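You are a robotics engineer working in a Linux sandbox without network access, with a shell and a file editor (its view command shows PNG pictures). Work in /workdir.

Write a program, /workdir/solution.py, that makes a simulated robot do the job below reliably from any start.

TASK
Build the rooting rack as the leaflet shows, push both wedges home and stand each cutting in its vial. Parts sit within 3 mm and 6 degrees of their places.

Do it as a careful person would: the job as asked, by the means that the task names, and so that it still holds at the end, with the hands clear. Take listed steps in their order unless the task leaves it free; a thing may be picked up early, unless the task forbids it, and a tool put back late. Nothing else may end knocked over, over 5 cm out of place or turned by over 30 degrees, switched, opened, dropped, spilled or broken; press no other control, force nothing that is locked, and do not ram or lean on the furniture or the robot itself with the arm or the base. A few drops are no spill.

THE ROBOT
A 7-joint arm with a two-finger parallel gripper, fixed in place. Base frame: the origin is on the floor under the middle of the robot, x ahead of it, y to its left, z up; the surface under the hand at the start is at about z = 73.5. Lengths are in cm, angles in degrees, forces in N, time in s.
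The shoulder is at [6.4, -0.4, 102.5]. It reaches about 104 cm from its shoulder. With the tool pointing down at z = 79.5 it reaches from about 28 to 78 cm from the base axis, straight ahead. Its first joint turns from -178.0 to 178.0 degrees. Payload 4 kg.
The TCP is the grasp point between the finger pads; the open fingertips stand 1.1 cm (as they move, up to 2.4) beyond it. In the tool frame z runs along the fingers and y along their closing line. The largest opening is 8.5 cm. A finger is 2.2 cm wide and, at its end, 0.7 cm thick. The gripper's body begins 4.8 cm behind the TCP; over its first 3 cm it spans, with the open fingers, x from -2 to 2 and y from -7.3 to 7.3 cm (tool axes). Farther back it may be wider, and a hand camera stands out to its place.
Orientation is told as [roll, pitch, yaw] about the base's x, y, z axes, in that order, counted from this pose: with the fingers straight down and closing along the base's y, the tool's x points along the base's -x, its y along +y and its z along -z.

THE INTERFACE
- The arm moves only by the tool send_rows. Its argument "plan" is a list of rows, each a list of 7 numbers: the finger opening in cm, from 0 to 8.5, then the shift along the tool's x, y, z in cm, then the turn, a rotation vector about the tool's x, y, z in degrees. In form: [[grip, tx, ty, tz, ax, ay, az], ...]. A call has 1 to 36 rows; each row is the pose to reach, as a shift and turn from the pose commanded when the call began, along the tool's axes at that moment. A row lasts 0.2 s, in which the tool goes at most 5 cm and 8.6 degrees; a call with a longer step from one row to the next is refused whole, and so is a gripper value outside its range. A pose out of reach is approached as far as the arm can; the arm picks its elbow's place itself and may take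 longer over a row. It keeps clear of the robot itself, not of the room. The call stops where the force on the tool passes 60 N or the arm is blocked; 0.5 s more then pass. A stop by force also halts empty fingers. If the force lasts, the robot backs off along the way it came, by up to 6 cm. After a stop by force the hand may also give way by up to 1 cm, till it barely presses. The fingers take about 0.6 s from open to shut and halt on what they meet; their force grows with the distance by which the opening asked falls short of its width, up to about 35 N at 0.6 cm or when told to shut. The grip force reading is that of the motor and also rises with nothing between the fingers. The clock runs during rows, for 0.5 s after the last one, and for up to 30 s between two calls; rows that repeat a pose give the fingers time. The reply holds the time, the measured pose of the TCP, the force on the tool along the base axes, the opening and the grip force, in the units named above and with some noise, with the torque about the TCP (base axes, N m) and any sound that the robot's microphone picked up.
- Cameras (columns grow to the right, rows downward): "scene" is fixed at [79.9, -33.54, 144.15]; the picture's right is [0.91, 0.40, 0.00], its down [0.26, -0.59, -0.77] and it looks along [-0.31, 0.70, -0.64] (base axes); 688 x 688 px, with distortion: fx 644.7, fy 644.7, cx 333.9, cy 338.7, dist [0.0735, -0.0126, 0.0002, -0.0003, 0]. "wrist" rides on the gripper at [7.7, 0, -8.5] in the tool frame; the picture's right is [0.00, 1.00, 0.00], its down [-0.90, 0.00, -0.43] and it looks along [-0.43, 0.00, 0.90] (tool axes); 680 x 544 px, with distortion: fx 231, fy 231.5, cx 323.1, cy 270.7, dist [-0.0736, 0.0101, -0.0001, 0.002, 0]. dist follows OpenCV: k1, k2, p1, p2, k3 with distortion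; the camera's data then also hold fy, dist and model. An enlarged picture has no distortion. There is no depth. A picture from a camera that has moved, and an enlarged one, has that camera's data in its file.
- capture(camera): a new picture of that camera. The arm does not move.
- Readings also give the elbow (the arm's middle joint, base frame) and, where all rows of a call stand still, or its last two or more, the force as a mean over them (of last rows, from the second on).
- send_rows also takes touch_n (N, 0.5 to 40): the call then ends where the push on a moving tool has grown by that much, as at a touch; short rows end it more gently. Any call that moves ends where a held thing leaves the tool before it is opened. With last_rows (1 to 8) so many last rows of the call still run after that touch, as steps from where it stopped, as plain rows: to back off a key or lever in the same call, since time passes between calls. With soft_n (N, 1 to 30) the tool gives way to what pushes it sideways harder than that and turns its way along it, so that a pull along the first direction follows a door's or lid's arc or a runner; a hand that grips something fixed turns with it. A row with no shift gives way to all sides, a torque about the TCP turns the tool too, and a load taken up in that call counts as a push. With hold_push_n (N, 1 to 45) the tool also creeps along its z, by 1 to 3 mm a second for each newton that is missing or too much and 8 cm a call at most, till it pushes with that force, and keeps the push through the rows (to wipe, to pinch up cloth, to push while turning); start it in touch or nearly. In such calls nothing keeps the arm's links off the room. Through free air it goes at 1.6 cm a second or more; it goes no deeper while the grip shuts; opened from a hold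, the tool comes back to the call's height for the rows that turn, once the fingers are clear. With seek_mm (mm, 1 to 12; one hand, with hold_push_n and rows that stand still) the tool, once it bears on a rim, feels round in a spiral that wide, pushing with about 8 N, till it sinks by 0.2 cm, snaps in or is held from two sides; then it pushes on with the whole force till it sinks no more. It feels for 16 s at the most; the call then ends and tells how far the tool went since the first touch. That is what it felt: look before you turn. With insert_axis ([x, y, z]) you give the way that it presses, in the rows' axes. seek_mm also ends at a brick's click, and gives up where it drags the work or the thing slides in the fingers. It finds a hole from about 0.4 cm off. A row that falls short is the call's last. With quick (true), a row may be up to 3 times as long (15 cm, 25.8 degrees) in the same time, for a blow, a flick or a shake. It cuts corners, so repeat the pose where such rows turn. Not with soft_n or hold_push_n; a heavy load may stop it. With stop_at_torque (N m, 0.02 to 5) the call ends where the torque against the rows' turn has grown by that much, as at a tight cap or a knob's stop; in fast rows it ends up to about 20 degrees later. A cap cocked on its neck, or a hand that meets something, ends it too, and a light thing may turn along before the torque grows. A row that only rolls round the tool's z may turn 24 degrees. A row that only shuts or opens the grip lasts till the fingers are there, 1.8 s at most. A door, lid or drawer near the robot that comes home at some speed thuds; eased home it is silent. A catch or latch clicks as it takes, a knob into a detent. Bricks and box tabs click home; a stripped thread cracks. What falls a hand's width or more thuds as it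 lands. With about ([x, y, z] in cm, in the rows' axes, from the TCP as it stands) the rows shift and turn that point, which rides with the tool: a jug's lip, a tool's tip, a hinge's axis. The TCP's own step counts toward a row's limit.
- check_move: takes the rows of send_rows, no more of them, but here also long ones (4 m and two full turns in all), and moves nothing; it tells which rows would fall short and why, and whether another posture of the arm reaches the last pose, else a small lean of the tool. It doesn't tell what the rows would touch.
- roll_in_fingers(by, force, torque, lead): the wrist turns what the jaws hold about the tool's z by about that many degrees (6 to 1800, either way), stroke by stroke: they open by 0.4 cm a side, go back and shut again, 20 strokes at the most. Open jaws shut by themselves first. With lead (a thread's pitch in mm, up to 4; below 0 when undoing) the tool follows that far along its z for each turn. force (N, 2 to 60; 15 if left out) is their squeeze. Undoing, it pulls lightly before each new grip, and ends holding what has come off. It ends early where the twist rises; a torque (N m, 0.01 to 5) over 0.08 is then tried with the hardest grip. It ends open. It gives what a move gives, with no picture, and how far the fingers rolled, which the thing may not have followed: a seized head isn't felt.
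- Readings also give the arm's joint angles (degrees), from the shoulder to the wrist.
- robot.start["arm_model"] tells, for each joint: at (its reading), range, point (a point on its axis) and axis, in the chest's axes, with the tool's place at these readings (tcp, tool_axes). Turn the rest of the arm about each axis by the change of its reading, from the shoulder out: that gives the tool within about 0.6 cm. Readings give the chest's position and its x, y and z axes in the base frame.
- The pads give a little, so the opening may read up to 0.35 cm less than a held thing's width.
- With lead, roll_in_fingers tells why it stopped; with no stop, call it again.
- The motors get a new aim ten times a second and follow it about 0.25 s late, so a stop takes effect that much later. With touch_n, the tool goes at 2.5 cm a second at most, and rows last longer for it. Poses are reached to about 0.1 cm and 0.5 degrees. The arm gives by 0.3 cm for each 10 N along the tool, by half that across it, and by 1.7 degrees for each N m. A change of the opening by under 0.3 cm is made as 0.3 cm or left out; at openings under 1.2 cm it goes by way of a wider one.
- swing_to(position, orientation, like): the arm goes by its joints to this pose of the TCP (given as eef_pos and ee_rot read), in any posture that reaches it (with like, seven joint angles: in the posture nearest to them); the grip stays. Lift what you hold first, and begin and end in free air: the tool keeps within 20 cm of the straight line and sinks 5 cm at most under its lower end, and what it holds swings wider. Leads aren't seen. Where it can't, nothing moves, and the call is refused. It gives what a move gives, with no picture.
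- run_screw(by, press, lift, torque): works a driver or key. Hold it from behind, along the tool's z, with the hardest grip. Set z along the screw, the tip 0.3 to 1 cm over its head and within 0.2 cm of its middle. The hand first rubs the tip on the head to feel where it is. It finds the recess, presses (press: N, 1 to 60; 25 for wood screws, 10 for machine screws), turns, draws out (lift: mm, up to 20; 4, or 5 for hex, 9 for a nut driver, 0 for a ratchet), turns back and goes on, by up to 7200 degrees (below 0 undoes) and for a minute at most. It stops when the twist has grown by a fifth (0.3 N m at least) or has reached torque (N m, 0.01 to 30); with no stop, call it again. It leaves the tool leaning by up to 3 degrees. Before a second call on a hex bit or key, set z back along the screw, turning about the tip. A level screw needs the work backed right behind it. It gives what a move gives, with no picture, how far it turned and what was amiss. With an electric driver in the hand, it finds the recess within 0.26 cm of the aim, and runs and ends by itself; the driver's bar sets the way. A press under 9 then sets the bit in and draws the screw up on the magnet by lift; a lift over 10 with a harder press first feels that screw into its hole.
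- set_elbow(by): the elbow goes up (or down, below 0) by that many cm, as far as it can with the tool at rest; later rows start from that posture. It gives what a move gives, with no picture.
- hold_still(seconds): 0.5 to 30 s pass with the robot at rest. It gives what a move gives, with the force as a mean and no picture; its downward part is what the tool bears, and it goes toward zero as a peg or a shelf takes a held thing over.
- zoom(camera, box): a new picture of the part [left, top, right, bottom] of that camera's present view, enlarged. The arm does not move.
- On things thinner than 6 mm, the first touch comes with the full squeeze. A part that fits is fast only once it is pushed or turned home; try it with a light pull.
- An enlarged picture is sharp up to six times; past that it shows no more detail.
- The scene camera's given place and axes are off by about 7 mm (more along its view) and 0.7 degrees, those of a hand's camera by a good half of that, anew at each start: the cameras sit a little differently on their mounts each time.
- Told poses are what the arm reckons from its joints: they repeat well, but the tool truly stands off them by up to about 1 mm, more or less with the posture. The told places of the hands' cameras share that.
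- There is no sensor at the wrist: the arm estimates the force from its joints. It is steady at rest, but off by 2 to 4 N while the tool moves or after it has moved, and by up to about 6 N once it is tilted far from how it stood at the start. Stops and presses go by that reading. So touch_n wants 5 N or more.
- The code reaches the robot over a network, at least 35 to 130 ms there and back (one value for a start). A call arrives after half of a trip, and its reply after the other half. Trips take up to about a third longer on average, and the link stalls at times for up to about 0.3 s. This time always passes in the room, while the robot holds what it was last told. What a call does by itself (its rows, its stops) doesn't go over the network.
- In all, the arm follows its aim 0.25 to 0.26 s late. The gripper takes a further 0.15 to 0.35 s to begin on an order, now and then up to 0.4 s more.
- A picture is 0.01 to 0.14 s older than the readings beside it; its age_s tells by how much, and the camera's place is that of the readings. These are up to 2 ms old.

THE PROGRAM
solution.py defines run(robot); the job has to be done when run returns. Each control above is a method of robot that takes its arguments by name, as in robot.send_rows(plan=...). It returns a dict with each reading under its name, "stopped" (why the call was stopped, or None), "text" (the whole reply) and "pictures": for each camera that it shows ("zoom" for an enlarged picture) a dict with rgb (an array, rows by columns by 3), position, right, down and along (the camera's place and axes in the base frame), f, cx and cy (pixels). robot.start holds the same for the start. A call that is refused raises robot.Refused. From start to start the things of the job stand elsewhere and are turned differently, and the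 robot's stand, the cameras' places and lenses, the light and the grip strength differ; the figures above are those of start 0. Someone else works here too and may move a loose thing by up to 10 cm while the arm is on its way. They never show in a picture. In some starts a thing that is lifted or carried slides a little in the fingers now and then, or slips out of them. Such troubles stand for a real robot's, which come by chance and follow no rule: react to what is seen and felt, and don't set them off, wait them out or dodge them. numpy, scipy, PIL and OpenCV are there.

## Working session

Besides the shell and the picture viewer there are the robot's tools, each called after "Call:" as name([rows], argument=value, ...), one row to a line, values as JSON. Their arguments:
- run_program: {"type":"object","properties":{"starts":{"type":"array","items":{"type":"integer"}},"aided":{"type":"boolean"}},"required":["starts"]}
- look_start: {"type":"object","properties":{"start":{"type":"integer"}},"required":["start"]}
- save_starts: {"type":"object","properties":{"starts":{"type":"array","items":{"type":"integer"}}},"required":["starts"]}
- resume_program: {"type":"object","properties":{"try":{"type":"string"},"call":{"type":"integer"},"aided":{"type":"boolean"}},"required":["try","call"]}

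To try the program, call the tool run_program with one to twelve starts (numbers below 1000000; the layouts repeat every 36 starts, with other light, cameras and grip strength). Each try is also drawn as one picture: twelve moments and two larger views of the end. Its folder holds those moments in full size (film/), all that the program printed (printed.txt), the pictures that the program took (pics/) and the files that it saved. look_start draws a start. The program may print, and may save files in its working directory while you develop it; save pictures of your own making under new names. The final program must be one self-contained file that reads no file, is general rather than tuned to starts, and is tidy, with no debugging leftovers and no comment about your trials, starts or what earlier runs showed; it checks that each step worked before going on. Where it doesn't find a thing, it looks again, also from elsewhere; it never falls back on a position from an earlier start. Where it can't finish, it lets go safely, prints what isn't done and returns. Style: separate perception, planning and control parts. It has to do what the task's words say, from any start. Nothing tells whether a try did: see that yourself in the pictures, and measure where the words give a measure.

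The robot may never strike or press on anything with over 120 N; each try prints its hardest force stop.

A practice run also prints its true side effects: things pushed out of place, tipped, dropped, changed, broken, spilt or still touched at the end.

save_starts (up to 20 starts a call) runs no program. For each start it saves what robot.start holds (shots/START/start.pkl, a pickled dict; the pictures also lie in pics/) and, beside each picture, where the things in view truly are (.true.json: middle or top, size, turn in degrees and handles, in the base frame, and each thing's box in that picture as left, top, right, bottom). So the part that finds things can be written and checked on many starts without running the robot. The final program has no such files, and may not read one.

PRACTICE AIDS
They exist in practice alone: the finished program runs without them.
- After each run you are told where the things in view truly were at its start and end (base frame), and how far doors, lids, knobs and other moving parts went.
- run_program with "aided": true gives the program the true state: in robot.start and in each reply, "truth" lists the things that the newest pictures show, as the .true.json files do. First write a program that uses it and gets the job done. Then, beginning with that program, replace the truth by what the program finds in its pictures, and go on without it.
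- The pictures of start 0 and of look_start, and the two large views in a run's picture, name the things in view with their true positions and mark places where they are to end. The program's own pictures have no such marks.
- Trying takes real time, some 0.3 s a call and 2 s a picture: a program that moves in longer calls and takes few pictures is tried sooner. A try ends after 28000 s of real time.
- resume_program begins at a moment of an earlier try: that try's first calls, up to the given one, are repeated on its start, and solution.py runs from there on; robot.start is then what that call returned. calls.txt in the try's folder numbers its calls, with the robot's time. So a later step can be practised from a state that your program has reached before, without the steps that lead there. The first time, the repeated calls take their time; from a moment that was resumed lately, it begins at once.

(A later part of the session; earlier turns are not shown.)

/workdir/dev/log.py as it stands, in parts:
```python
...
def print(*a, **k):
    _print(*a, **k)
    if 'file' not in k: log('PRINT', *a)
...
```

```bash
cd /workdir; cat src/24_finding.py | sed -n 130,190p; cat src/20_fitting.py; cat dev/log.py; cat /tmp/bash_jobs.1000/7a9137a889d9/stdout
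```

```text
    upright = abs(axis[2]) > 0.9
    axes = frame((pose @ kind.shape.solids[0].pose)[:3, 3], Z, pose[:3, 0] if upright else axis)
    spread = np.array([reach, reach, height, tilt, tilt, yaw], float)
    if kind.turns == 0:
        spread[5 if upright else 3] = 0
    pose, support = fit_pose(views, kind.shape, pose, spread, hiders, axes, guesses=40)
    body = apply(pose, kind.shape.solids[0].skin(0.3))
    sunk = ground_height(body.mean(0)) - body[:, 2].min()
    if height and sunk > 0.05:  # a single camera judges distance poorly
        spread[2] = 0
        return fit_pose(views, kind.shape, shift(sunk * Z) @ pose, spread, hiders, axes, guesses=40)
    return pose, support


def right_way_round(view, pose, hiders):
    """How much better the ends of a lying vial fit than they would the other way round."""
    as_is, reversed_ = (settle_pose([view], replace(VIALS, shape=VIAL_ENDS), way, 0.15, 0.5, hiders)[1]
                        for way in (pose, pose @ END_FOR_END))
    return np.nan_to_num(as_is - reversed_)


def held_pose(views, shape, expected, pads, hiders):
    """Fits a gripped part, which may have slid along the pads and swung about their closing line."""
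    def fit(pose, reach, swing, **search):
        return fit_pose(views, shape, pose, (reach, 0.1, reach, 0.3, swing, 0.3), hiders, pads,
                        **search)

    def refined(pose):
        pose, support = fit(pose, 0.12, 1, trust=100)
        count = sum(len(visible_pieces(view, shape, pose, hiders)) for view in views)
        return np.nan_to_num(support - 0.28) * count, support, pose

    best = refined(expected)
    needed = 3 + 1.25 * max(best[0], 0)   # the less plausible a pose, the more it has to show
    for swing, slide, aside in itertools.product((0, -15, 15, -30, 30, -48, 48), (0, 0.8, 1.6),
                                                 (0, -0.7, 0.7)):
        if swing and (aside or best[1] > 0.62):
            continue
        start = pads @ shift(aside, 0, slide) @ turn(Y, swing) @ inv(pads) @ expected
        other = refined(fit(start, 0.5, 8, trust=15, guesses=300)[0])
        away = norm(apply(other[2], shape.skin) - apply(expected, shape.skin), axis=1).max()
        merit = other[0] - gap(other[2], expected)[1] / 8
        if merit > needed and away > 0.3:
            best, needed = other, merit
    return best[2], best[1]


def colour_share(views, part, reference, hiders):
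    """How much of the place where a part should be shows its colour; NaN if that is out of view."""
    colour, solids = part.kind.colours[0]
    points = apply(part.pose, np.vstack([solid.swollen(-0.5 * solid.half).skin(0.4) for solid in solids]))
    shares = np.concatenate([sample(colour_map(view, colour, reference), view.project(points))[
        view.shows(points, hiders)] for view in views])
    return shares.mean() if len(shares) > 0.6 * len(points) else np.nan


# ==================================================================================================
# Perception: pictures and edge fitting
# ==================================================================================================

class View:
    """A picture with its camera, and the hand as it stood then."""

    def __init__(self, picture, camera, reading):
        self.rgb = np.asarray(picture["rgb"], np.float32)
        self.size = np.array(self.rgb.shape[1::-1])
        self.focal = np.array([picture["f"], picture.get("fy", picture["f"])])
        self.centre = np.array([picture["cx"], picture["cy"]]) - 0.5
        self.distortion = picture.get("dist", np.zeros(5))
        axes = Rotation.from_matrix(np.c_[picture["right"], picture["down"], picture["along"]])
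        self.told = rigid(axes.as_matrix(), picture["position"]), told_tool(reading)
        self.name, self.opening = camera, round(reading["grip_width"], 1)
        self.camera, self.tool = self.told

    def locate(self, board, mount_error):
        """Puts the view into the board frame."""
        self.camera, self.tool = inv(board) @ self.told[0] @ mount_error, inv(board) @ self.told[1]
        return self

    def silhouette(self, solids):
        mask = np.zeros(self.rgb.shape[:2], np.uint8)
        for solid in solids:
            local = apply(inv(self.camera), solid.skin(1.5))
            local = local[(local[:, 2] > 1) & (norm(local[:, :2], axis=1) < 2.3 * local[:, 2])]
            if len(local):
                cv2.fillConvexPoly(mask, cv2.convexHull(np.int32(np.rint(self.pixels(local)))), 1)
        return mask

    @property
    def eye(self):
        return self.camera[:3, 3]

    def pixels(self, local):
        """Where points given in the camera's axes appear."""
        k1, k2, p1, p2, k3 = self.distortion
        xy = np.clip(local[..., :2] / np.maximum(local[..., 2:], 1e-3), -2.5, 2.5)
        x, y = xy[..., 0], xy[..., 1]
        r2 = x * x + y * y
        radial = 1 + r2 * (k1 + r2 * (k2 + r2 * k3))
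        return np.stack([x * radial + 2 * p1 * x * y + p2 * (r2 + 2 * x * x),
                         y * radial + 2 * p2 * x * y + p1 * (r2 + 2 * y * y)],
                        -1) * self.focal + self.centre

    def project(self, points):
        return self.pixels(apply(inv(self.camera), points))

    def shows(self, points, hiders=()):
        """Which points lie inside the picture, and neither behind the hand nor behind a hider."""
        local = apply(inv(self.camera), points)
        uv = self.pixels(local)
        seen = (local[..., 2] > 2) & (uv > 3).all(-1) & (uv < self.size - 4).all(-1)
        hand = hand_solids(self.opening)[:-4 if self.name == "wrist" else None]
        for solid in [*(solid.swollen(0.08) for solid in moved(hand, self.tool)), *hiders]:
            seen[seen] = ~solid.hides(self.eye, points[seen])
        return seen


def told_tool(reading):
    rotation = Rotation.from_euler("xyz", reading["ee_rot"], degrees=True).as_matrix()
    return rigid(rotation @ FINGERS_DOWN, reading["eef_pos"])


def sample(image, uv):
    """The image's values at the given pixels."""
    flat = np.asarray(uv, np.float32).reshape(-1, 2)
    padded = np.resize(flat, (-(-len(flat) // 1024), 1024, 2))
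    values = cv2.remap(image, padded, None, cv2.INTER_LINEAR, borderMode=cv2.BORDER_REPLICATE)
    return values.reshape(padded.size // 2, -1)[:len(flat)].reshape(uv.shape[:-1] + image.shape[2:])


def visible_pieces(view, shape, pose, hiders=()):
    """The pieces of a shape's edges that a view shows in full."""
    pieces = shape.pieces(apply(inv(pose), view.eye))
    probes = apply(pose, pieces[:, ::3])
    seen = view.shows(probes, [*hiders, *moved(shape.opaque, pose)]).all(1)
    ends = view.project(probes)
    return pieces[seen & (norm(ends[:, 0] - ends[:, -1], axis=1) > 1.5)]


REACH = 40      # samples to either side of a model edge
CONTRAST = 7.0  # grey levels of an edge that is just plain to see


def scan_edges(view, curves, x, spread):
    """Looks for the picture's edges across each model piece.

    Gives how each piece moves with the parameters and, for each place across it, where the nearest
    edge is and how plain; all in samples, whose size in pixels comes last.
    """
    uv = view.pixels(curves(x))
    normal = unit(np.gradient(uv, axis=1)[..., ::-1] * (1, -1))
    rate = np.stack([((view.pixels(curves(x + step)) - uv) * normal).sum(-1).mean(1) / 1e-3
                     for step in 1e-3 * np.eye(len(x))], 1)
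    size = np.maximum(0.6, 2.5 * norm(rate * spread, axis=1) / REACH)
    across = size[:, None, None] * np.arange(-REACH, REACH + 1)
    profile = sample(view.rgb, uv[:, :, None] + normal[:, :, None] * across[..., None]).mean(1)
    slope = 3.0 * norm(ndimage.gaussian_filter1d(profile, 1.5, axis=1, order=1), axis=2)
    before, after = np.roll(slope, 1, 1), np.roll(slope, -1, 1)
    peak = ((slope > before) & (slope >= after) & (slope > 0.5 * CONTRAST)
            & (slope > 0.3 * ndimage.maximum_filter1d(slope, 11, axis=1)))
    peak[:, [0, -1]], slope[:, [0, -1]] = True, 0
    place = np.arange(-REACH, REACH + 1) + np.clip(
        0.5 * (before - after) / (before - 2 * slope + after - 1e-9), -0.5, 0.5)
    nearest = tuple(ndimage.distance_transform_edt(~peak, (1e3, 1), False, True))
    plain = slope ** 2 / (slope ** 2 + CONTRAST ** 2)
    return rate / size[:, None], place[nearest], plain[nearest], size


def align(sightings, spread, guesses=120, rounds=3, trust=3.0):
    """Finds the parameters that lay model edges on the pictures' edges.

    A sighting is a view and a function from the parameters to edge pieces in that camera's axes.
    The parameters are expected within about their spread of zero; the more trust in that, the less
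    they follow weak evidence. Gives them, and the share of the pieces that an edge supports.
    """
    spread, random = np.asarray(spread, float), np.random.default_rng(0)
    x, support = np.zeros(len(spread)), 0.0
    for narrow in 0.3 ** np.arange(rounds):
        scans = [scan_edges(view, curves, x, spread * narrow)
                 for view, curves in sightings]
        rate, place, plain, _ = (np.concatenate(column) for column in zip(*scans))
        rows, prior = np.arange(len(rate)), np.diag(trust / spread ** 2)
        moments = (rate[:, :, None] * rate[:, None, :]).reshape(len(rate), -1)
        steps = random.normal(size=(guesses if narrow == 1 else 12, len(x))) * spread * narrow
        steps[0] = 0
        for width in (7, 5, 4, 3, 2, 1.6, 1.6, 1.6):
            offset = steps @ rate.T
            at = np.clip(np.rint(offset).astype(int) + REACH, 0, 2 * REACH)
            miss = place[rows, at] - offset
            weight = plain[rows, at] * np.exp(-0.5 * (miss / width) ** 2)
            stiffness = (weight @ moments).reshape(-1, len(x), len(x)) + prior
            pull = (weight * miss) @ rate - (x + steps) @ prior
            steps += np.linalg.solve(stiffness, pull[..., None])[..., 0]
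        best = np.argmax(weight.sum(1) - 0.5 * (((x + steps) / spread) ** 2).sum(1))
        x, support = x + steps[best], weight[best].mean()
    return x, support


def fit_pose(views, shape, pose, spread, hiders=(), axes=None, **search):
    """Refines a shape's pose; gives it with its support, which is NaN if too little is in view.

    The spread is the expected error along and about the axes of the pose `axes`, which by default
    is the shape's own. A zero holds that freedom still.
    """
    axes, spread = pose if axes is None else axes, np.asarray(spread, float)
    free = np.eye(6)[spread > 0]

    def posed(x):
        return axes @ twist(x @ free) @ inv(axes) @ pose

    def sighting(view, pieces):
        return view, lambda x: apply(inv(view.camera) @ posed(x), pieces)

    shown = [(view, visible_pieces(view, shape, pose, hiders)) for view in views]
    sightings = [sighting(view, pieces) for view, pieces in shown if len(pieces)]
    if sum(len(pieces) for _, pieces in shown) < 8:
        return pose, np.nan
    x, support = align(sightings, spread[spread > 0], **search)
    return posed(x), support


def best_fit(fits):
    """The first of several (pose, support), unless a later one is clearly better."""
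    return max(enumerate(fits), key=lambda fit: np.nan_to_num(fit[1][1]) - 0.06 * bool(fit[0]))[1]




# ---- development logging (not part of the final program) ----
import pickle, time, traceback, sys, copy
np.set_printoptions(suppress=True, linewidth=200, precision=2)
_LOG = open('log.txt', 'w'); _T0 = time.time(); _S = dict(n=0, job=None, truth=None); _FITS = []
def log(*a):
    print(f"#{_S['n']}", *a, file=_LOG, flush=True)
class _Spy:
    def __init__(self, robot): self._r = robot; self.start = robot.start; self.Refused = robot.Refused
    def __getattr__(self, name):
        f = getattr(self._r, name)
        def call(**k):
            try: r = f(**k)
            except self.Refused as e:
                log('REFUSED', name, str(e)[:150]); raise
            _S['n'] += 1
            for p in r.get('pictures', {}).values(): p['call'] = _S['n']; _S.setdefault('pics', []).append(_S['n'])
            if 'truth' in r and r.get('pictures'): _S['truth'] = r['truth']
            if 'eef_pos' in r:
                arm = _S['job'].arm; T = inv(arm.board) @ told_tool(r)
                snd = [l[:80] for l in r['text'].replace('heard: \n','heard: ').split('\n') if 'sound' in l or 'heard' in l]
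                log(f"  {name[:5]} n{len(k.get('plan', []))}", {a: b for a, b in k.items() if a not in ('plan', 'position', 'orientation', 'like')} or '', f"t{r['t']:.0f}", T[:3, 3], 'F', np.round(arm.board[:3, :3].T @ r['force'], 1), 'g', r['grip_width'], r['grasp_force'], (r['stopped'] or '')[:70], *snd)
            return r
        return call
_vi = View.__init__
def _view_init(self, picture, *a):
    _vi(self, picture, *a); self.call = picture.get('call', 0)
View.__init__ = _view_init
def _light(v):
    w = copy.copy(v); w.rgb = None; return w.__dict__
_fp = fit_pose
_NAMES = {id(globals()[n]): n for n in 'BASE CHEEK SLATE RAIL WEDGE VIAL CUTTING LEAFLET LANDMARKS'.split()}
def fit_pose(views, shape, pose, spread, hiders=(), axes=None, **k):
    out, s = _fp(views, shape, pose, spread, hiders, axes, **k)
    chain = [sys._getframe(i).f_code.co_name for i in (1, 2, 3, 4, 5)]
    if 'find' not in chain and 'held_pose' not in chain:
        A = pose if axes is None else axes
        who = next(c for c in chain if c not in ('settle_pose', '<listcomp>', '<genexpr>', 'best_fit', '<lambda>', 'fit'))
        log(' fit', who, _NAMES.get(id(shape), 'rack'), [v.call for v in views][:4], untwist(inv(A) @ out @ inv(pose) @ A), f's{s:.2f}', 'at', out[:3, 3])
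        _FITS.append(dict(who=who, shape=_NAMES.get(id(shape)) or shape.edges, views=[_light(v) for v in views], pose=pose, spread=spread, hiders=[(h.pose, h.half, h.is_round) for h in hiders], axes=axes, out=out, s=s, k=k))
    return out, s
_hp = held_pose
def held_pose(views, shape, pose, A, hiders):
    out, s = _hp(views, shape, pose, A, hiders)
    log(' held', _NAMES.get(id(shape)), [v.call for v in views][:4], untwist(inv(A) @ out @ inv(pose) @ A), f's{s:.2f}', 'at', out[:3, 3])
    _FITS.append(dict(who='in_hand', shape=_NAMES.get(id(shape)), views=[_light(v) for v in views], pose=pose, spread=None, hiders=[(h.pose, h.half, h.is_round) for h in hiders], axes=A, out=out, s=s, k={}))
    return out, s
_ff = Finder.find
def _find(self, kind, *a):
    p, s = _ff(self, kind, *a); log(' found', kind.name, None if p is None else (p[:3, 3], p[:3, 2]), round(s, 2)); return p, s
Finder.find = _find
_nm = Planner.next_move
def _next(self, seat):
    m = _nm(self, seat)
    if isinstance(m, Nudge): log('PLAN nudge', m.part.kind.name, m.part.pose[:3, 3], m.stroke); return m
    f = m and bool(m.seat); tl = lambda T: round(angle_between(T[:3, 2], -Z))
    log('PLAN', seat.name, m and (m.part.kind.name, m.part.pose[:3, 3], '>', m.goal[:3, 3], f, m.width, tl(m.part.pose @ m.grasp), tl(m.goal @ m.grasp), round(m.cost, 1)))
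    return m
Planner.next_move = _next
_st = Job.step
def _step(self, seat):
    b = self.bench
    if not self.hand.move: pickle.dump(dict(n=_S['n'], start={k: v for k, v in self.arm.robot.start.items() if k != 'pictures'}, board=self.arm.board, mount=self.arm.mount_errors, opening=self.arm.opening,
                     base=b.base, leaflet=b.leaflet, reference=b.reference, parts=[(p.pose, p.fitted) for p in b.parts], order=[s.name.split()[0] for s in self.seats[-4:]],
                     seats=[b.parts.index(s.part) if s.part else None for s in self.seats]), open(f"state{_S['n']}.pkl", 'wb'))
    log('STEP', seat.name, 'real', round(time.time() - _T0))
    return _st(self, seat)
Job.step = _step
_cs = colour_share
def colour_share(views, part, *a):
    r = _cs(views, part, *a); log(' share', sys._getframe(1).f_code.co_name, part.kind.name, round(float(r), 2)); return r
_se = Scout.check_seated
def _seated(self, seat, part, place):
    try: _se(self, seat, part, place)
    finally: log('SEATED', seat.name, part.pose is not None and np.array(seat.miss(self.bench.base, part.pose)))
Scout.check_seated = _seated
def restore(robot, path):
    d = pickle.load(open(path, 'rb')); now = robot.start
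    robot.start = d['start']
    job = _S['job'] = Job(robot); arm, b = job.arm, job.bench
    arm.reading, arm.mount_errors, arm.opening = now, d['mount'] if isinstance(d['mount'], dict) else dict(wrist=d['mount'], scene=np.eye(4)), d['opening']; arm.set_board(d['board'])
    b.base = d.get('base', np.eye(4))
    b.leaflet, b.reference = d['leaflet'], d['reference']
    for p, (pose, fitted) in zip(b.parts, d['parts']): p.pose, p.fitted = pose, fitted
    job.seats = rack_seats(d['order'])
    for s, k in zip(job.seats, d['seats']): s.part = None if k is None else b.parts[k]
    _S['n'] = d['n']; arm.told_aim = told_tool(now)
    return job
def main(robot):
    job = _S['job'] = Job(robot); job.run()
_print = print
def print(*a, **k):
    _print(*a, **k)
    if 'file' not in k: log('PRINT', *a)
def run(robot):
    try: main(_Spy(robot))
    except Exception: print(traceback.format_exc()[-900:])
    pickle.dump(_FITS, open('fits.pkl', 'wb')); pickle.dump(_S.get('pics', []), open('piccalls.pkl', 'wb'))
    print('calls', _S['n'], 'real', round(time.time() - _T0), 't', _S['job'].arm.reading['t'])

def resume(robot, path):
    job = restore(robot, path)
    job.scout.survey = lambda: None; seats = job.seats; globals()['rack_seats'] = lambda o: seats; fl = job.fill
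    job.fill = lambda seat: seat.part or fl(seat); job.run()
#!/bin/bash
cd /workdir; PYTHONPATH=/workdir/dev:$PYTHONPATH exec python3 "$@"
```

```bash
cd /workdir; cat dev/lg; grep -n "STEP\|PRINT\|SEATED" runs/050_start18/log.txt | sed -n 1,60p | cut -c1-140
```

```text
#!/bin/bash
# lg RUN from to [all]
awk -v a=$2 -v b=$3 '{n=substr($1,2)+0; if(n>=a&&n<=b)print}' /workdir/runs/$1/log.txt | if [ -z "$4" ]; then grep -v " fit follow_rack\| fit at_rack\| share \|STEP"; else cat; fi | sed 's/np.float64//g; s/array//g; s/  */ /g' | cut -c1-170
25:#25 STEP left cheek real 136
71:#58 SEATED left cheek [0.03 0.23]
73:#59 STEP left cheek real 190
74:#59 STEP right cheek real 190
121:#92 SEATED right cheek [0.03 0.1 ]
123:#93 STEP right cheek real 239
124:#93 STEP slate real 239
146:#112 STEP slate real 276
195:#147 SEATED slate [0.03 0.1 ]
197:#148 STEP slate real 321
198:#148 STEP top rail real 321
249:#187 SEATED top rail [0.07 0.07]
251:#188 STEP top rail real 372
252:#188 STEP left wedge real 372
297:#222 SEATED left wedge [1.8  0.52]
299:#223 STEP left wedge real 429
315:#234 SEATED left wedge [0.02 0.04]
316:#234 STEP right wedge real 447
365:#268 SEATED right wedge [1.69 0.01]
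367:#269 STEP right wedge real 503
383:#280 SEATED right wedge [0.03 0.02]
384:#280 STEP left wedge real 522
400:#291 SEATED left wedge [0.02 0.04]
401:#291 STEP vial 1 real 537
409:#295 PRINT vial 1: the vial is not where it was
411:#296 STEP vial 1 real 544
471:#347 SEATED vial 1 [0.05 0.2 ]
473:#348 STEP vial 1 real 645
474:#348 STEP vial 2 real 645
483:#353 PRINT vial 2: the vial is not where it was
485:#354 STEP vial 2 real 651
543:#405 SEATED vial 2 [0.05 0.23]
545:#406 STEP vial 2 real 745
546:#406 STEP vial 3 real 745
592:#440 SEATED vial 3 [0.04 0.15]
594:#441 STEP vial 3 real 799
595:#441 STEP vial 4 real 799
653:#486 SEATED vial 4 [0.05 0.22]
655:#487 STEP vial 4 real 930
656:#487 STEP purple cutting real 930
684:#510 STEP purple cutting real 965
726:#538 PRINT purple cutting: it stirred in the fingers
728:#539 STEP purple cutting real 1009
756:#561 SEATED purple cutting [0.03 0.07]
758:#562 STEP purple cutting real 1045
759:#562 STEP green cutting real 1045
811:#601 SEATED green cutting [0.15 0.03]
813:#602 STEP green cutting real 1094
814:#602 STEP red cutting real 1094
837:#615 STEP red cutting real 1113
874:#650 STEP red cutting real 1173
915:#694 STEP red cutting real 1256
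935:#710 PRINT red cutting: it stirred in the fingers
937:#711 STEP red cutting real 1279
965:#734 SEATED red cutting [0.38 0.42]
966:#734 PRINT red cutting: the red cutting does not sit in its place
968:#735 STEP red cutting real 1320
1011:#771 SEATED red cutting [0.03 0.03]
1013:#772 STEP red cutting real 1376
1014:#772 STEP yellow cutting real 1376
```

```bash
cd /workdir; dev/lg 050_start18 452 486 all | grep -v share; echo; cat /tmp/bash_jobs.1000/7a9137a889d9/stdout
```

```text
#452 send_ n2 t619 [ 9.61 0.03 23.56] F [ 0.5 0.9 -0.4] g 2.72 29.6 
#456 held VIAL [453, 454, 456] [-0.05 0.02 -0.01 -0.02 0.29 0. ] s0.48 at [ 9.62 0.08 12.5 ]
#457 send_ n2 {'touch_n': 8.0} t624 [ 9.47 -0.04 21.05] F [ 0.8 -0.2 1. ] g 2.72 29.5 
#461 fit follow_rack rack [458, 459, 461] [ 0.01 -0.01 0. 0. 0. -0.13] s0.61 at [0.01 0.01 0. ]
#461 fit follow_rack rack [458, 459, 461] [ 0.01 -0.01 0. 0. 0. -0.14] s0.61 at [0.01 0.01 0. ]
#461 fit at_rack rack [458] [ 0.02 0.02 0. -0. 0. -0. ] s0.70 at [0.03 0.01 0.01]
#461 fit at_rack rack [459] [-0.01 0.02 0. -0. -0. 0. ] s0.53 at [ 0.01 -0.02 0.01]
#461 fit at_rack rack [461] [ 0.01 -0. -0. -0. 0. -0. ] s0.55 at [0. 0.01 0.01]
#461 held VIAL [458, 459, 461] [-0.26 -0.05 0.38 -0.14 1.1 0.01] s0.49 at [ 9.61 -0.09 9.62]
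#462 send_ n1 t628 [ 9.31 0.15 20.68] F [ 0.5 -0.5 0. ] g 2.72 29.3 
#463 send_ n29 {'touch_n': 6} t634 [ 9.38 0.15 12.84] F [ 2.4 -0.4 2. ] g 2.72 29.5 
#464 send_ n6 {'touch_n': 6} t636 [ 9.32 0.18 12.19] F [ 2.8 -0.1 1.3] g 2.72 29.3 
#468 fit follow_rack rack [465, 466, 468] [-0.14 0.08 0. 0. 0. 0.03] s0.56 at [-0.14 0.07 0. ]
#468 fit follow_rack rack [465, 466, 468] [-0.14 0.08 0. 0. 0. 0.03] s0.56 at [-0.14 0.07 0. ]
#468 fit at_rack rack [465] [-0.01 -0.12 0. 0. -0. -0. ] s0.60 at [-0.08 0.03 -0.09]
#468 fit at_rack rack [466] [ 0.04 -0.1 -0. 0. -0. -0. ] s0.67 at [-0.04 0.07 -0.07]
#468 fit at_rack rack [468] [-0. -0.19 -0. -0. 0. -0. ] s0.62 at [-0.11 0.01 0.15]
#468 held VIAL [465, 466, 468] [ 0.13 0.03 -0.34 -0.03 -1.67 -0. ] s0.52 at [ 9.75 -0.06 1.11]
#469 send_ n29 t644 [ 9.27 0.19 20.81] F [ 0.3 -0.3 -0.1] g 2.72 29.8 
#473 fit follow_rack rack [470, 471, 473] [-0. 0.04 0. 0. 0. 0.1 ] s0.36 at [-0. 0.02 0. ]
#473 fit follow_rack rack [470, 471, 473] [-0.02 0.04 0. 0. 0. 0.09] s0.36 at [-0.02 0.02 0. ]
#473 fit at_rack rack [470] [ 0.01 -0. 0. -0. 0. 0. ] s0.51 at [ 0. 0.01 -0. ]
#473 fit at_rack rack [471] [ 0.06 0.04 -0. -0. -0. -0. ] s0.27 at [0.06 0.04 0.02]
#473 fit at_rack rack [473] [-0. -0.02 0. -0. 0. -0. ] s0.25 at [-0.01 -0. 0.02]
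#473 held VIAL [470, 471, 473] [ 0.02 0. 0.02 -0.02 -0.15 0. ] s0.46 at [ 9.53 -0.01 9.36]
#474 send_ n1 t648 [ 9.27 0.19 20.83] F [ 0.3 -0.1 -0.1] g 2.72 29.4 
#475 send_ n29 {'touch_n': 6} t654 [ 9.36 0.2 12.75] F [ 1.1 -0.2 0.3] g 2.72 29.9 
#476 send_ n6 {'touch_n': 6} t656 [ 9.41 0.21 12.28] F [ 0.1 -0.5 3.4] g 2.72 29.9 
#480 fit follow_rack rack [477, 478, 480] [0.01 0.05 0. 0. 0. 0.14] s0.32 at [0.01 0.02 0. ]
#480 fit follow_rack rack [477, 478, 480] [0.01 0.05 0. 0. 0. 0.14] s0.32 at [0.01 0.02 0. ]
#480 fit at_rack rack [477] [ 0.04 -0.04 -0. -0. -0. 0. ] s0.39 at [-0.01 0.04 -0.03]
#480 fit at_rack rack [478] [ 0.01 -0.17 -0. -0. 0. -0. ] s0.33 at [-0.1 0.07 -0.11]
#480 fit at_rack rack [480] [-0.02 0.04 0. -0. 0. -0. ] s0.26 at [ 0.02 -0.02 -0.03]
#480 held VIAL [477, 478, 480] [ 0. -0.02 0.01 0. -0.02 0. ] s0.49 at [9.69 0.01 0.82]
#481 send_ n2 t660 [ 9.33 0.19 12.17] F [ 0.4 -0.6 1.2] g 4.04 0.1 
#482 send_ n4 t661 [ 9.31 0.18 15.2 ] F [ 0.3 -1.3 1. ] g 4.04 0.0 
#486 fit follow_rack rack [483, 484, 486] [0.01 0.16 0. 0. 0. 0.35] s0.31 at [0.01 0.1 0. ]
#486 fit follow_rack rack [483, 484, 486] [0.02 0.16 0. 0. 0. 0.36] s0.32 at [0.02 0.1 0. ]
#486 fit at_rack rack [483] [ 0.08 -0.03 -0. 0. -0. -0. ] s0.45 at [ 0.02 0.08 -0.02]
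#486 fit at_rack rack [484] [ 0.03 -0.02 0. 0. 0. -0. ] s0.26 at [ 0. 0.03 -0.01]
#486 fit at_rack rack [486] [ 0.02 0.06 0. -0. 0. -0. ] s0.21 at [ 0.04 0.01 -0.05]
#486 fit check_seated VIAL [483, 484, 486] [-0.01 -0.02 0.02 0.22 -0. -0. ] s0.52 at [9.58 0.02 0.82]
#486 fit check_seated VIAL [483, 484, 486] [-0.02 -0.08 0.03 0.03 0.05 -0. ] s0.54 at [9.54 0.05 0.83]
#486 SEATED vial 4 [0.05 0.22]

#!/bin/bash
cd /workdir; PYTHONPATH=/workdir/dev:$PYTHONPATH exec python3 "$@"
```

```bash
cd /workdir; python3 - <<'E'
import re,glob
for kind,z0 in (('VIAL',0.8),('CUTTING',11.8),('CHEEK',2.0),('SLATE',0.8),('RAIL',8.0)):
    out=[]
    for f in sorted(glob.glob('runs/04[0-9]_*/log.txt')+glob.glob('runs/050_*/log.txt')):
        L=open(f).read().split('\n'); fed=False
        for l in L:
            if "send_" in l:
                fed = "'touch_n': 6}" in l
            elif f' held {kind}' in l and fed:
                z=float(l.split('at [')[1].strip(' ]').split()[2]); out.append((round(z-z0,2),f.split('/')[1],l.split()[0])); fed=False
    print(kind,len(out),[o for o in out if o[0]>0.22])
E
cat /tmp/bash_jobs.1000/7a9137a889d9/stdout
```

```text
VIAL 109 [(0.61, '047_start18', '#423'), (0.7, '047_start20', '#392'), (0.78, '050_start10', '#368'), (7.71, '050_start12', '#322'), (1.03, '050_start12', '#335'), (0.88, '050_start15', '#375'), (1.15, '050_start15', '#387'), (1.15, '050_start15', '#399'), (1.12, '050_start15', '#411'), (1.17, '050_start15', '#423'), (1.22, '050_start15', '#435'), (1.2, '050_start15', '#478'), (1.19, '050_start15', '#490'), (1.16, '050_start15', '#502'), (1.13, '050_start15', '#514'), (1.14, '050_start15', '#526'), (1.11, '050_start15', '#538'), (1.17, '050_start15', '#581'), (1.15, '050_start15', '#593'), (1.13, '050_start15', '#605'), (1.15,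 '050_start15', '#617'), (1.16, '050_start15', '#629'), (1.17, '050_start15', '#641'), (1.16, '050_start15', '#684'), (1.12, '050_start15', '#696'), (1.14, '050_start15', '#708'), (1.14, '050_start15', '#720'), (1.15, '050_start15', '#732'), (1.14, '050_start15', '#744'), (1.16, '050_start15', '#787'), (1.16, '050_start15', '#799'), (1.19, '050_start15', '#811'), (1.18, '050_start15', '#823'), (1.2, '050_start15', '#835'), (1.18, '050_start15', '#847'), (1.2, '050_start15', '#890'), (1.19, '050_start15', '#902'), (1.17, '050_start15', '#914'), (1.18, '050_start15', '#926'), (1.19, '050_start15', '#938'), (1.18, '050_start15', '#950'), (1.16, '050_start15', '#1023'), (1.18, '050_start15', '#1035'), (1.18, '050_start15', '#1047'), (1.16, '050_start15', '#1059'), (1.16, '050_start15', '#1071'), (1.18, '050_start15', '#1083'), (0.28, '050_start18', '#341'), (0.31, '050_start18', '#468')]
CUTTING 62 [(0.91, '047_start18', '#530')]
CHEEK 35 []
SLATE 17 [(0.23, '050_start15', '#155')]
RAIL 18 [(1.83, '050_start13', '#213')]
#!/bin/bash
cd /workdir; PYTHONPATH=/workdir/dev:$PYTHONPATH exec python3 "$@"
```

```bash
cd /workdir; for a in "047_start18 410 440" "047_start20 380 396" "050_start10 355 372" "050_start12 308 350" "050_start15 360 390"; do echo "== $a"; dev/lg $a | grep -v "fit check"; done
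```

```text
== 047_start18 410 440
#410 held VIAL [407, 408, 410] [-0.15 -0.01 0.16 0.29 -0.54 0. ] s0.53 at [ 2.94 0.05 12.29]
#411 send_ n2 {'touch_n': 8.0} t561 [ 3.35 -0.02 21.28] F [0.4 1.3 1.1] g 2.8 31.5 
#415 held VIAL [412, 413, 415] [ 0.03 0.05 0.02 -0.04 0.49 -0. ] s0.49 at [ 3.29 -0.02 10.04]
#416 send_ n2 t565 [ 3.3 0. 20.58] F [0.6 0.6 0.1] g 2.8 31.6 
#417 send_ n29 {'touch_n': 6} t572 [ 3.25 0.03 12.66] F [ 1.3 -0.4 2.8] g 2.8 31.6 
#418 send_ n6 {'touch_n': 6} t573 [ 3.26 0.05 12.65] F [ 1.1 -0.1 1.9] g 2.8 31.5 stopped in row 5: the force on the tool changed by as much as was aske
#419 send_ n7 {'touch_n': 6} t575 [ 3.29 0.05 12.65] F [-0. -0.3 2.1] g 2.8 31.7 stopped in row 5: the force on the tool changed by as much as was aske
#423 held VIAL [420, 421, 423] [-0.01 -0.03 -0. 0.02 0.17 0. ] s0.52 at [3.17 0.02 1.41]
#424 send_ n29 t583 [ 3.32 0.04 20.98] F [ 0.6 -1.4 -1.3] g 2.8 31.5 
#428 held VIAL [425, 426, 428] [-0.01 -0.03 -0.01 -0. -0.13 0. ] s0.46 at [3.17 0.01 9.75]
#429 send_ n1 t587 [ 3.32 0.05 20.53] F [-0. -1.1 -0.7] g 2.8 31.9 
#430 send_ n29 {'touch_n': 6} t594 [ 3.34 0.07 12.55] F [ 0.1 -0.1 1.8] g 2.8 31.3 
#431 send_ n6 {'touch_n': 6} t596 [ 3.33 0.03 11.94] F [ 0.1 -0.8 0.4] g 2.8 31.6 
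#435 held VIAL [432, 433, 435] [-0.01 -0.03 -0.01 0.01 0.12 0. ] s0.53 at [3.19 0.05 0.71]
#436 send_ n2 t599 [ 3.32 0.04 11.96] F [ 0.1 -0.9 1. ] g 4.0 0.0 
#437 send_ n4 t600 [ 3.31 0.07 15.01] F [ 0.9 -0.2 0.9] g 4.0 0.0 
== 047_start20 380 396
#380 held VIAL [377, 378, 380] [-0.01 -0.03 0.01 -0. -0.34 -0. ] s0.43 at [ 9.54 -0.01 12.47]
#381 send_ n2 {'touch_n': 8.0} t464 [ 9.41 -0.16 21.09] F [-0.6 2.4 -0.1] g 2.76 28.2 
#385 held VIAL [382, 383, 385] [-0.02 0.07 0. -0.05 -0.12 -0.01] s0.47 at [ 9.54 -0.15 10.03]
#386 send_ n2 t468 [ 9.38 -0.05 20.44] F [-0.7 1.6 0.9] g 2.76 28.3 
#387 send_ n29 {'touch_n': 6} t475 [ 9.39 -0.06 12.65] F [-0. 1.1 2.6] g 2.76 28.6 stopped in row 29: the force on the tool changed by as much as was ask
#388 send_ n8 {'touch_n': 6} t476 [ 9.38 -0.07 12.56] F [-0.1 0.4 1.6] g 2.76 28.3 stopped in row 5: the force on the tool changed by as much as was aske
#392 held VIAL [389, 390, 392] [ 0.01 -0.03 -0. -0.01 -0.16 -0. ] s0.50 at [9.56 0.01 1.5 ]
#393 send_ n29 t485 [ 9.36 -0.09 20.96] F [ 1.6 1. -0.8] g 2.76 28.2 
== 050_start10 355 372
#355 held VIAL [352, 353, 355] [-0.04 -0.02 0.05 0. -0.26 -0. ] s0.40 at [ 3.18 -0.04 12.46]
#356 send_ n2 {'touch_n': 8.0} t454 [ 3.18 0. 21.13] F [-1.5 0.4 -0.8] g 2.81 21.3 
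#360 held VIAL [357, 358, 360] [ 0.05 0.03 -0.04 0. 0.3 -0. ] s0.41 at [ 3.2 -0. 10.05]
#361 send_ n2 t457 [ 3.19 0.04 20.41] F [-2. 0.6 -0.9] g 2.81 21.6 
#362 send_ n29 {'touch_n': 6} t460 [ 3.16 0.04 19.56] F [-1.8 0.9 -1.5] g 2.81 21.7 stopped in row 9: the force on the tool changed by as much as was aske
#363 send_ n28 {'touch_n': 6} t466 [ 3.2 0.07 12.61] F [-1.3 1. -0.8] g 2.81 21.3 stopped in row 26: the force on the tool changed by as much as was ask
#364 send_ n8 {'touch_n': 6} t467 [ 3.18 -0.04 12.66] F [-1.1 0.9 -1.3] g 2.81 21.6 stopped in row 5: the force on the tool changed by as much as was aske
#368 held VIAL [365, 366, 368] [-0.01 0.06 -0. -0. -0.02 0. ] s0.43 at [ 3.25 -0.04 1.58]
#369 send_ n29 t476 [ 3.2 -0.15 20.89] F [-0.7 1.8 -1.9] g 2.81 21.8 
== 050_start12 308 350
#310 held VIAL [307, 308, 310] [-0.35 -0.06 0.02 0.38 -1.22 0.14] s0.43 at [-9.19 -0.3 12.37]
#311 send_ n2 {'touch_n': 8.0} t389 [-9.44 -0.08 21.17] F [-0.4 1.5 -1.3] g 2.81 27.3 
#315 held VIAL [312, 313, 315] [0.03 0.03 0. 0.05 0.24 0.02] s0.43 at [-9.61 -0. 10.05]
#316 send_ n2 t393 [-9.44 -0.07 20.37] F [-1.4 1.3 -1.1] g 2.81 27.0 
#317 send_ n29 {'touch_n': 6} t395 [-9.43 -0.08 19.73] F [2.3 1.6 0.6] g 2.81 27.2 stopped in row 8: the force on the tool changed by as much as was aske
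#318 send_ n29 {'touch_n': 6} t396 [-9.43 -0.08 19.61] F [-0.6 0.6 -1.1] g 2.81 27.5 stopped in row 4: the force on the tool changed by as much as was aske
#322 held VIAL [319, 320, 322] [-0.08 0.02 -0.04 0. -0.12 -0. ] s0.43 at [-9.47 -0.05 8.51]
#323 send_ n29 t406 [-9.46 -0.07 21.17] F [ 0.4 -0.7 -2. ] g 2.81 27.1 
#327 held VIAL [324, 325, 327] [-0.02 -0.01 -0.01 0.01 0.03 0. ] s0.43 at [-9.61 0.01 10.05]
#328 send_ n2 t410 [-9.47 -0.04 20.45] F [ 0.8 -2.1 -0.8] g 2.81 27.8 
#329 send_ n29 {'touch_n': 6} t412 [-9.42 -0.03 19.61] F [-0.4 -2.5 -3.8] g 2.81 26.8 stopped in row 10: the force on the tool changed by as much as was ask
#330 send_ n28 {'touch_n': 6} t417 [-9.42 -0.09 12.99] F [ 1. -0.1 -0.5] g 2.81 27.6 stopped in row 22: the force on the tool changed by as much as was ask
#331 send_ n11 {'touch_n': 6} t419 [-9.58 -0.03 12.94] F [-1.3 0.9 -2.6] g 2.81 26.9 stopped in row 6: the force on the tool changed by as much as was aske
#335 held VIAL [332, 333, 335] [-0.03 0.03 -0.02 -0.02 -0.13 -0.01] s0.54 at [-9.62 -0.04 1.83]
#336 send_ n29 t427 [-9.55 -0.03 20.97] F [-0.9 -0.8 -4.3] g 2.81 27.8 
#340 held VIAL [337, 338, 340] [-0.05 0.02 0.01 0.01 -0.54 0. ] s0.45 at [-9.55 -0.08 9.83]
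#341 send_ n2 t431 [-9.38 -0.07 20.41] F [-0.8 -0.9 -3.4] g 2.81 27.9 
#342 send_ n29 {'touch_n': 6} t438 [-9.45 -0.13 12.46] F [-1.3 0.3 -1.7] g 2.81 27.5 
#343 send_ n6 {'touch_n': 6} t439 [-9.39 -0.07 11.96] F [-1.3 -0.7 0.1] g 2.81 27.2 
#347 held VIAL [344, 345, 347] [-0. -0.02 0. 0. -0.03 0. ] s0.57 at [-9.58 -0.03 0.82]
#348 send_ n2 t442 [-9.35 -0.08 11.87] F [ 0.6 -0.3 -2.1] g 4.0 0.0 
#349 send_ n3 t444 [-8.44 -0.68 14.66] F [-0.8 0.8 -4.1] g 4.0 0.1 
== 050_start15 360 390
#363 held VIAL [360, 361, 363] [ 0.26 -0.06 -0.03 -0.12 -1.85 -0. ] s0.48 at [-3.27 -0.02 12.5 ]
#364 send_ n2 {'touch_n': 8.0} t497 [-3.37 -0.28 21.06] F [-0.1 0.2 0. ] g 2.81 24.5 
#368 held VIAL [365, 366, 368] [-0.05 0.03 -0.01 -0.02 -0.23 0. ] s0.46 at [-3.28 -0.07 10.04]
#369 send_ n2 t501 [-3.3 -0.23 20.28] F [-0.4 -0.1 -0.4] g 2.81 24.0 
#370 send_ n29 {'touch_n': 6} t507 [-3.37 -0.21 12.84] F [ 0.1 0. -0.3] g 2.81 23.8 stopped in row 29: the force on the tool changed by as much as was ask
#371 send_ n10 {'touch_n': 6} t509 [-3.38 -0.22 12.83] F [-0.2 -0.1 -0.5] g 2.81 23.6 stopped in row 5: the force on the tool changed by as much as was aske
#375 held VIAL [372, 373, 375] [-0.16 0. 0.18 0.22 4.49 -0. ] s0.49 at [-2.82 0.45 1.68]
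#376 send_ n29 t518 [-3.3 -0.19 20.9 ] F [ 2.8 -0.5 -2.3] g 2.81 23.9 
#380 held VIAL [377, 378, 380] [-0.02 -0.02 0.01 0.01 0.06 -0. ] s0.34 at [-3.13 0.03 9.87]
#381 send_ n2 t522 [-3.32 -0.14 20.32] F [ 0.5 0.1 -1.5] g 2.81 24.5 
#382 send_ n29 {'touch_n': 6} t528 [-3.31 -0.19 13.07] F [ 0.4 -0.1 -0.6] g 2.81 23.7 stopped in row 28: the force on the tool changed by as much as was ask
#383 send_ n12 {'touch_n': 6} t530 [-3.33 -0.16 13.05] F [-0.2 -0.1 -1.2] g 2.81 24.1 stopped in row 5: the force on the tool changed by as much as was aske
#387 held VIAL [384, 385, 387] [ 0.05 -0.03 0.07 0.01 -0.15 -0. ] s0.45 at [-3.16 0.1 1.95]
#388 send_ n29 t539 [-3.3 -0.2 20.83] F [ 0.2 -0.5 -2.3] g 2.81 23.9 
```

```bash
cd /workdir; cat /tmp/bash_jobs.1000/7a9137a889d9/stdout; cat src/30_kinematics.py dev/st.py; cat dev/t_plan2.py; sed -n 1,60p dev/t_plan.py; ls runs/050_start14/*.pkl | tr '\n' ' '
```

```text
#!/bin/bash
cd /workdir; PYTHONPATH=/workdir/dev:$PYTHONPATH exec python3 "$@"
# ==================================================================================================
# Planning: the arm's postures and paths
# ==================================================================================================

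class Kinematics:
    """The arm's joints in the board frame. Every method works on many postures at once."""

    MARGIN = np.array([10, 8, 10, 6, 12, 6, 12])

    def __init__(self, model, chest):
        self.at, limits = np.array(model["at"]), np.array(model["range"])
        self.low, self.high = limits[:, 0] + self.MARGIN, limits[:, 1] - self.MARGIN
        self.low[3] = 14  # short of a straight elbow, where the arm loses its way
        self.points, self.axes = apply(chest, model["point"]), unit(model["axis"]) @ chest[:3, :3].T
        tool_axes = Rotation.from_matrix(np.transpose(model["tool_axes"])).as_matrix()
        self.tool = chest @ rigid(tool_axes, model["tcp"])
        self.shoulder, self.ahead = self.points[1], bearing(chest[:3, 0])

    def forward(self, q):
        """The tool's poses, and a point on each joint's axis with that axis."""
        poses, points, axes = np.tile(np.eye(4), (len(q), 1, 1)), [], []
        for point, axis, angle in zip(self.points, self.axes, np.radians(q - self.at).T):
            points.append(poses[:, :3, :3] @ point + poses[:, :3, 3])
            axes.append(poses[:, :3, :3] @ axis)
            joint = np.tile(np.eye(4), (len(q), 1, 1))
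            joint[:, :3, :3] = Rotation.from_rotvec(angle[:, None] * axis).as_matrix()
            joint[:, :3, 3] = point - joint[:, :3, :3] @ point
            poses = poses @ joint
        return poses @ self.tool, np.stack(points, 1), np.stack(axes, 1)

    @staticmethod
    def joint_step(rates, error):
        damped = rates.transpose(0, 2, 1) @ rates + np.eye(6)
        return np.degrees(rates @ np.linalg.solve(damped, error[..., None]))[..., 0]

    def follow(self, goals, q, steps=12, limited=True, tolerance=0.1):
        """The postures near q, with the same elbow swivel, that come nearest to the goals."""
        q, lever = np.array(q, float), 20.0
        for _ in range(steps):
            poses, points, axes = self.forward(q)
            spin = Rotation.from_matrix(goals[:, :3, :3] @ poses[:, :3, :3].transpose(0, 2, 1))
            error = np.hstack([goals[:, :3, 3] - poses[:, :3, 3], lever * spin.as_rotvec()])
            rates = np.concatenate([np.cross(axes, poses[:, None, :3, 3] - points), lever * axes], 2)
            rates[:, 2] = 0
            step = self.joint_step(rates, error)
            stuck = ((q <= self.low) & (step < 0)) | ((q >= self.high) & (step > 0))
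            if limited and stuck.any():
                step = self.joint_step(rates * ~stuck[..., None], error)
            q += step * np.minimum(1, 35 / (np.abs(step).max(1, keepdims=True) + 1e-9))
            q = np.clip(q, self.low, self.high) if limited else wrapped(q)
        return q, norm(error, axis=1) < tolerance

    def solve(self, goals):
        """Elbow-up postures for the goals, with the elbow swivelled least, and which are valid."""
        wrists = goals[:, :3, 3] - 31 * goals[:, :3, 2] - self.shoulder
        seeds = np.tile([0.0, 30, 0, 85, 0, 60, 0], (len(goals), 1))
        seeds[:, 0] = wrapped(bearing(wrists.T) - self.ahead)
        seeds[:, 6] = wrapped(bearing(goals[:, :3, 0].T) - bearing(wrists.T))
        plain, reached = self.follow(goals, seeds, 22, limited=False)
        best, costs = plain.copy(), np.full(len(goals), np.inf)
        for swivel, flip in itertools.product((0, -40, 40), (False, True)):
            todo = np.flatnonzero(reached & (costs > 0.5))
            if not len(todo):
                break
            q = plain[todo] + (0, 0, swivel, 0, 0, 0, 0)
            if flip:
                q = wrapped(q * (1, 1, 1, 1, 1, -1, 1) + (0, 0, 0, 0, 180, 0, 180))
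            q, valid = self.follow(goals[todo], q, 12 if swivel else 3, limited=False)
            cost = np.where(valid & self.allowed(q), self.strain(q), np.inf)
            better = cost < costs[todo]
            best[todo[better]], costs[todo[better]] = q[better], cost[better]
        return best, np.isfinite(costs)

    def allowed(self, q):
        in_front = (np.abs(q[:, 0]) < 118) & (q[:, 1] > -35)  # the robot's own body is behind
        return ((q >= self.low) & (q <= self.high)).all(1) & in_front

    def strain(self, q):
        """Grows as joints near their limits, the wrist straightens, or the elbow swivels."""
        room = np.c_[np.minimum(q - self.low, self.high - q), np.abs(q[:, 5]) + 5]
        return (np.maximum(0, 1 - room / 25) ** 2).sum(1) + np.abs(q[:, 2]) / 100


from common import *
def state(path):
    d=pickle.load(open(path,'rb')); r=R(); r.start=d['start']; job=Job(r); arm,b=job.arm,job.bench
    arm.mount_errors=d['mount']; arm.set_board(d['board']); b.base=d['base']; b.leaflet,b.reference=d['leaflet'],d['reference']
    for p,(pose,fitted) in zip(b.parts,d['parts']): p.pose,p.fitted=pose,fitted
    job.seats=rack_seats(d['order'])
    for s,k in zip(job.seats,d['seats']): s.part=None if k is None else b.parts[k]
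    return job
def tilt(T): return round(angle_between(T[:3,2],-Z))
from t_plan import *
class A2(Arm):
    q=None; w=8.5
    joints=property(lambda s:s.q); width=property(lambda s:s.w)
    def travel(s,posture,points,solids):
        t=time.time(); r=plan_route(s.kinematics,s.q,posture,points,solids); t=time.time()-t
        if r is not None and (len(r)>3 or t>2): s.out.append(f'(r{len(r)} {t:.0f}s)')
        if r is None: s.out.append('**NOWAY**'); s.bad=(s.q,posture,points,solids); BAD.append((s.kinematics,*s.bad))
        s.q=posture
BAD=[]
def sim(s,verbose=True):
    arm,bench=scene(s); arm.__class__=A2; P=Planner(arm,bench); H=Hand(arm,bench,None,P); out=arm.out=[]; t0=time.time(); K=arm.kinematics
    arm.q=lookout(K,leaning(*SURVEY[-1]),hand_skin(8.5),[BLANKET])
    def up(tool,q): arm.q=H.over(tool,K.follow(tool[None],q[None])[0][0])[1]
    for seat in rack_seats(list(CUTTINGS)):
        for k in range(6):
            m=P.next_move(seat)
            if m is None: out.append(f'**{seat.name} FAIL**'); break
            if isinstance(m,Nudge):
                arm.w=0; H.go_over(shift(3.5*Z)@m.part.pose@m.tool,m.posture)
                out.append(f'<nudge {m.part.kind.name[:3]} {m.stroke[:2].round(1)}>'); m.part.pose=m.goal; continue
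            arm.w=m.width+PLAY; H.go_over(shift(3.5*Z)@m.part.pose@m.grasp,m.pick)
            d=f'{tilt(m.part.pose@m.grasp)}/{tilt(m.goal@m.grasp)}'+('v' if (m.goal@m.grasp)[2,0]<-0.6 else '')
            if verbose or not m.seat: out.append(f'{seat.name.split()[-1][:2]}{d}' if m.seat else f'[{m.part.kind.name[:3]} {m.width}]')
            H.move=m; arm.w=m.width; up(m.part.pose@m.grasp,m.pick); m.part.pose=None
            H.go_over(shift(m.seat.entry+Z if m.seat else 0*Z)@m.goal@m.grasp,m.place)
            H.move=None; arm.w=m.width+PLAY; up(m.goal@m.grasp@shift(0,0,-3),m.place)
            m.part.pose=m.goal
            if m.seat and seat.kind is WEDGES:
                pl=P.pressing(seat,m.part); out.append(f'p{tilt(pl[0])}' if pl else '**NOPRESS**')
                if pl: arm.w=6.0; H.go_over(*pl)
            if m.seat: bench.accept(seat,m.part); break
    print(s,' '.join(out),round(time.time()-t0),flush=True)
if __name__=='__main__':
    for s in map(int,sys.argv[1:]): sim(s,bool(os.environ.get('V')))
    for K,q0,q1,pts,sol in BAD[:4]:
        po=K.forward(np.array([q0,q1]))[0]; print(q0.round(),q1.round(),po[:,:3,3],po[:,:3,2],clearance(carried(po,pts),sol,3.0),arm_clearance(K,np.array([q0,q1]),sol))
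from common import *
import json, tab
NAMES={'purple':'trade','green':'pothos','red':'coleus','yellow':'philo'}
def scene(s):
    st=pickle.load(open(f'shots/{s}/start.pkl','rb')); T=tab.things(s); b=tab.base(T)
    r=R(); r.start=st; arm=Arm(r); arm.set_board(shift(*b['centre'][:2],74.4)@turn(Z,b['yaw']))
    bench=Bench(); lx=-3
    for t in T:
        c=apply(inv(arm.board),t['centre']); yaw=t['yaw']-b['yaw']
        for p in bench.parts:
            if p.pose is None and NAMES.get(p.kind.name.split()[0],p.kind.name) in t['name']:
                p.pose=shift(c)@turn(Z,yaw)@turn(X,t['tilt'])@shift(0,0,-{'wedge':1,'vial':5.5}.get(p.kind.name,1.55))
                if p.kind is VIALS and t['tilt']>45: lx=max(lx,c[0]+28)
                break
    bench.leaflet=shift(lx,14,0)@LEAFLET_LEAN
    return arm,bench
def tilt(T): return round(angle_between(T[:3,2],-Z))
if __name__=='__main__':
  for s in map(int,sys.argv[1:]):
    arm,bench=scene(s); P=Planner(arm,bench); out=[]; t0=time.time()
    for seat in rack_seats(list(CUTTINGS)):
        for k in range(5):
            m=P.next_move(seat)
            if isinstance(m,Nudge): out.append(f'<nudge {m.part.kind.name[:3]} {m.stroke.round(1)}>'); m.part.pose=m.goal; continue
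            final=m and m.seat
            if m is None: out.append(f'**{seat.name} FAIL**'); break
            d=f'{tilt(m.part.pose@m.grasp)}/{tilt(m.goal@m.grasp)}:{m.cost:.1f}'
            out.append(f'{seat.name.split()[-1][:2]}{d}' if final else f'[{m.part.kind.name[:3]}>{m.goal[0,3]:.0f},{m.goal[1,3]:.0f} {d}]')
            m.part.pose=m.goal if final else shift(-max(0,apply(m.goal,m.part.kind.shape.skin)[:,2].min())*Z)@m.goal
            if final: m.part.fitted=True; break
    print(s,' '.join(out),round(time.time()-t0),flush=True)
runs/050_start14/fits.pkl runs/050_start14/piccalls.pkl runs/050_start14/state129.pkl runs/050_start14/state143.pkl runs/050_start14/state202.pkl runs/050_start14/state237.pkl runs/050_start14/state248.pkl runs/050_start14/state25.pkl runs/050_start14/state282.pkl runs/050_start14/state293.pkl runs/050_start14/state305.pkl runs/050_start14/state338.pkl runs/050_start14/state372.pkl runs/050_start14/state405.pkl runs/050_start14/state417.pkl runs/050_start14/state469.pkl runs/050_start14/state494.pkl runs/050_start14/state515.pkl runs/050_start14/state535.pkl runs/050_start14/state555.pkl runs/050_start14/state575.pkl runs/050_start14/state59.pkl runs/050_start14/state595.pkl runs/050_start14/state615.pkl runs/050_start14/state635.pkl runs/050_start14/state655.pkl runs/050_start14/state675.pkl runs/050_start14/state695.pkl runs/050_start14/state715.pkl runs/050_start14/state735.pkl runs/050_start14/state755.pkl runs/050_start14/state775.pkl runs/050_start14/state93.pkl 
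```

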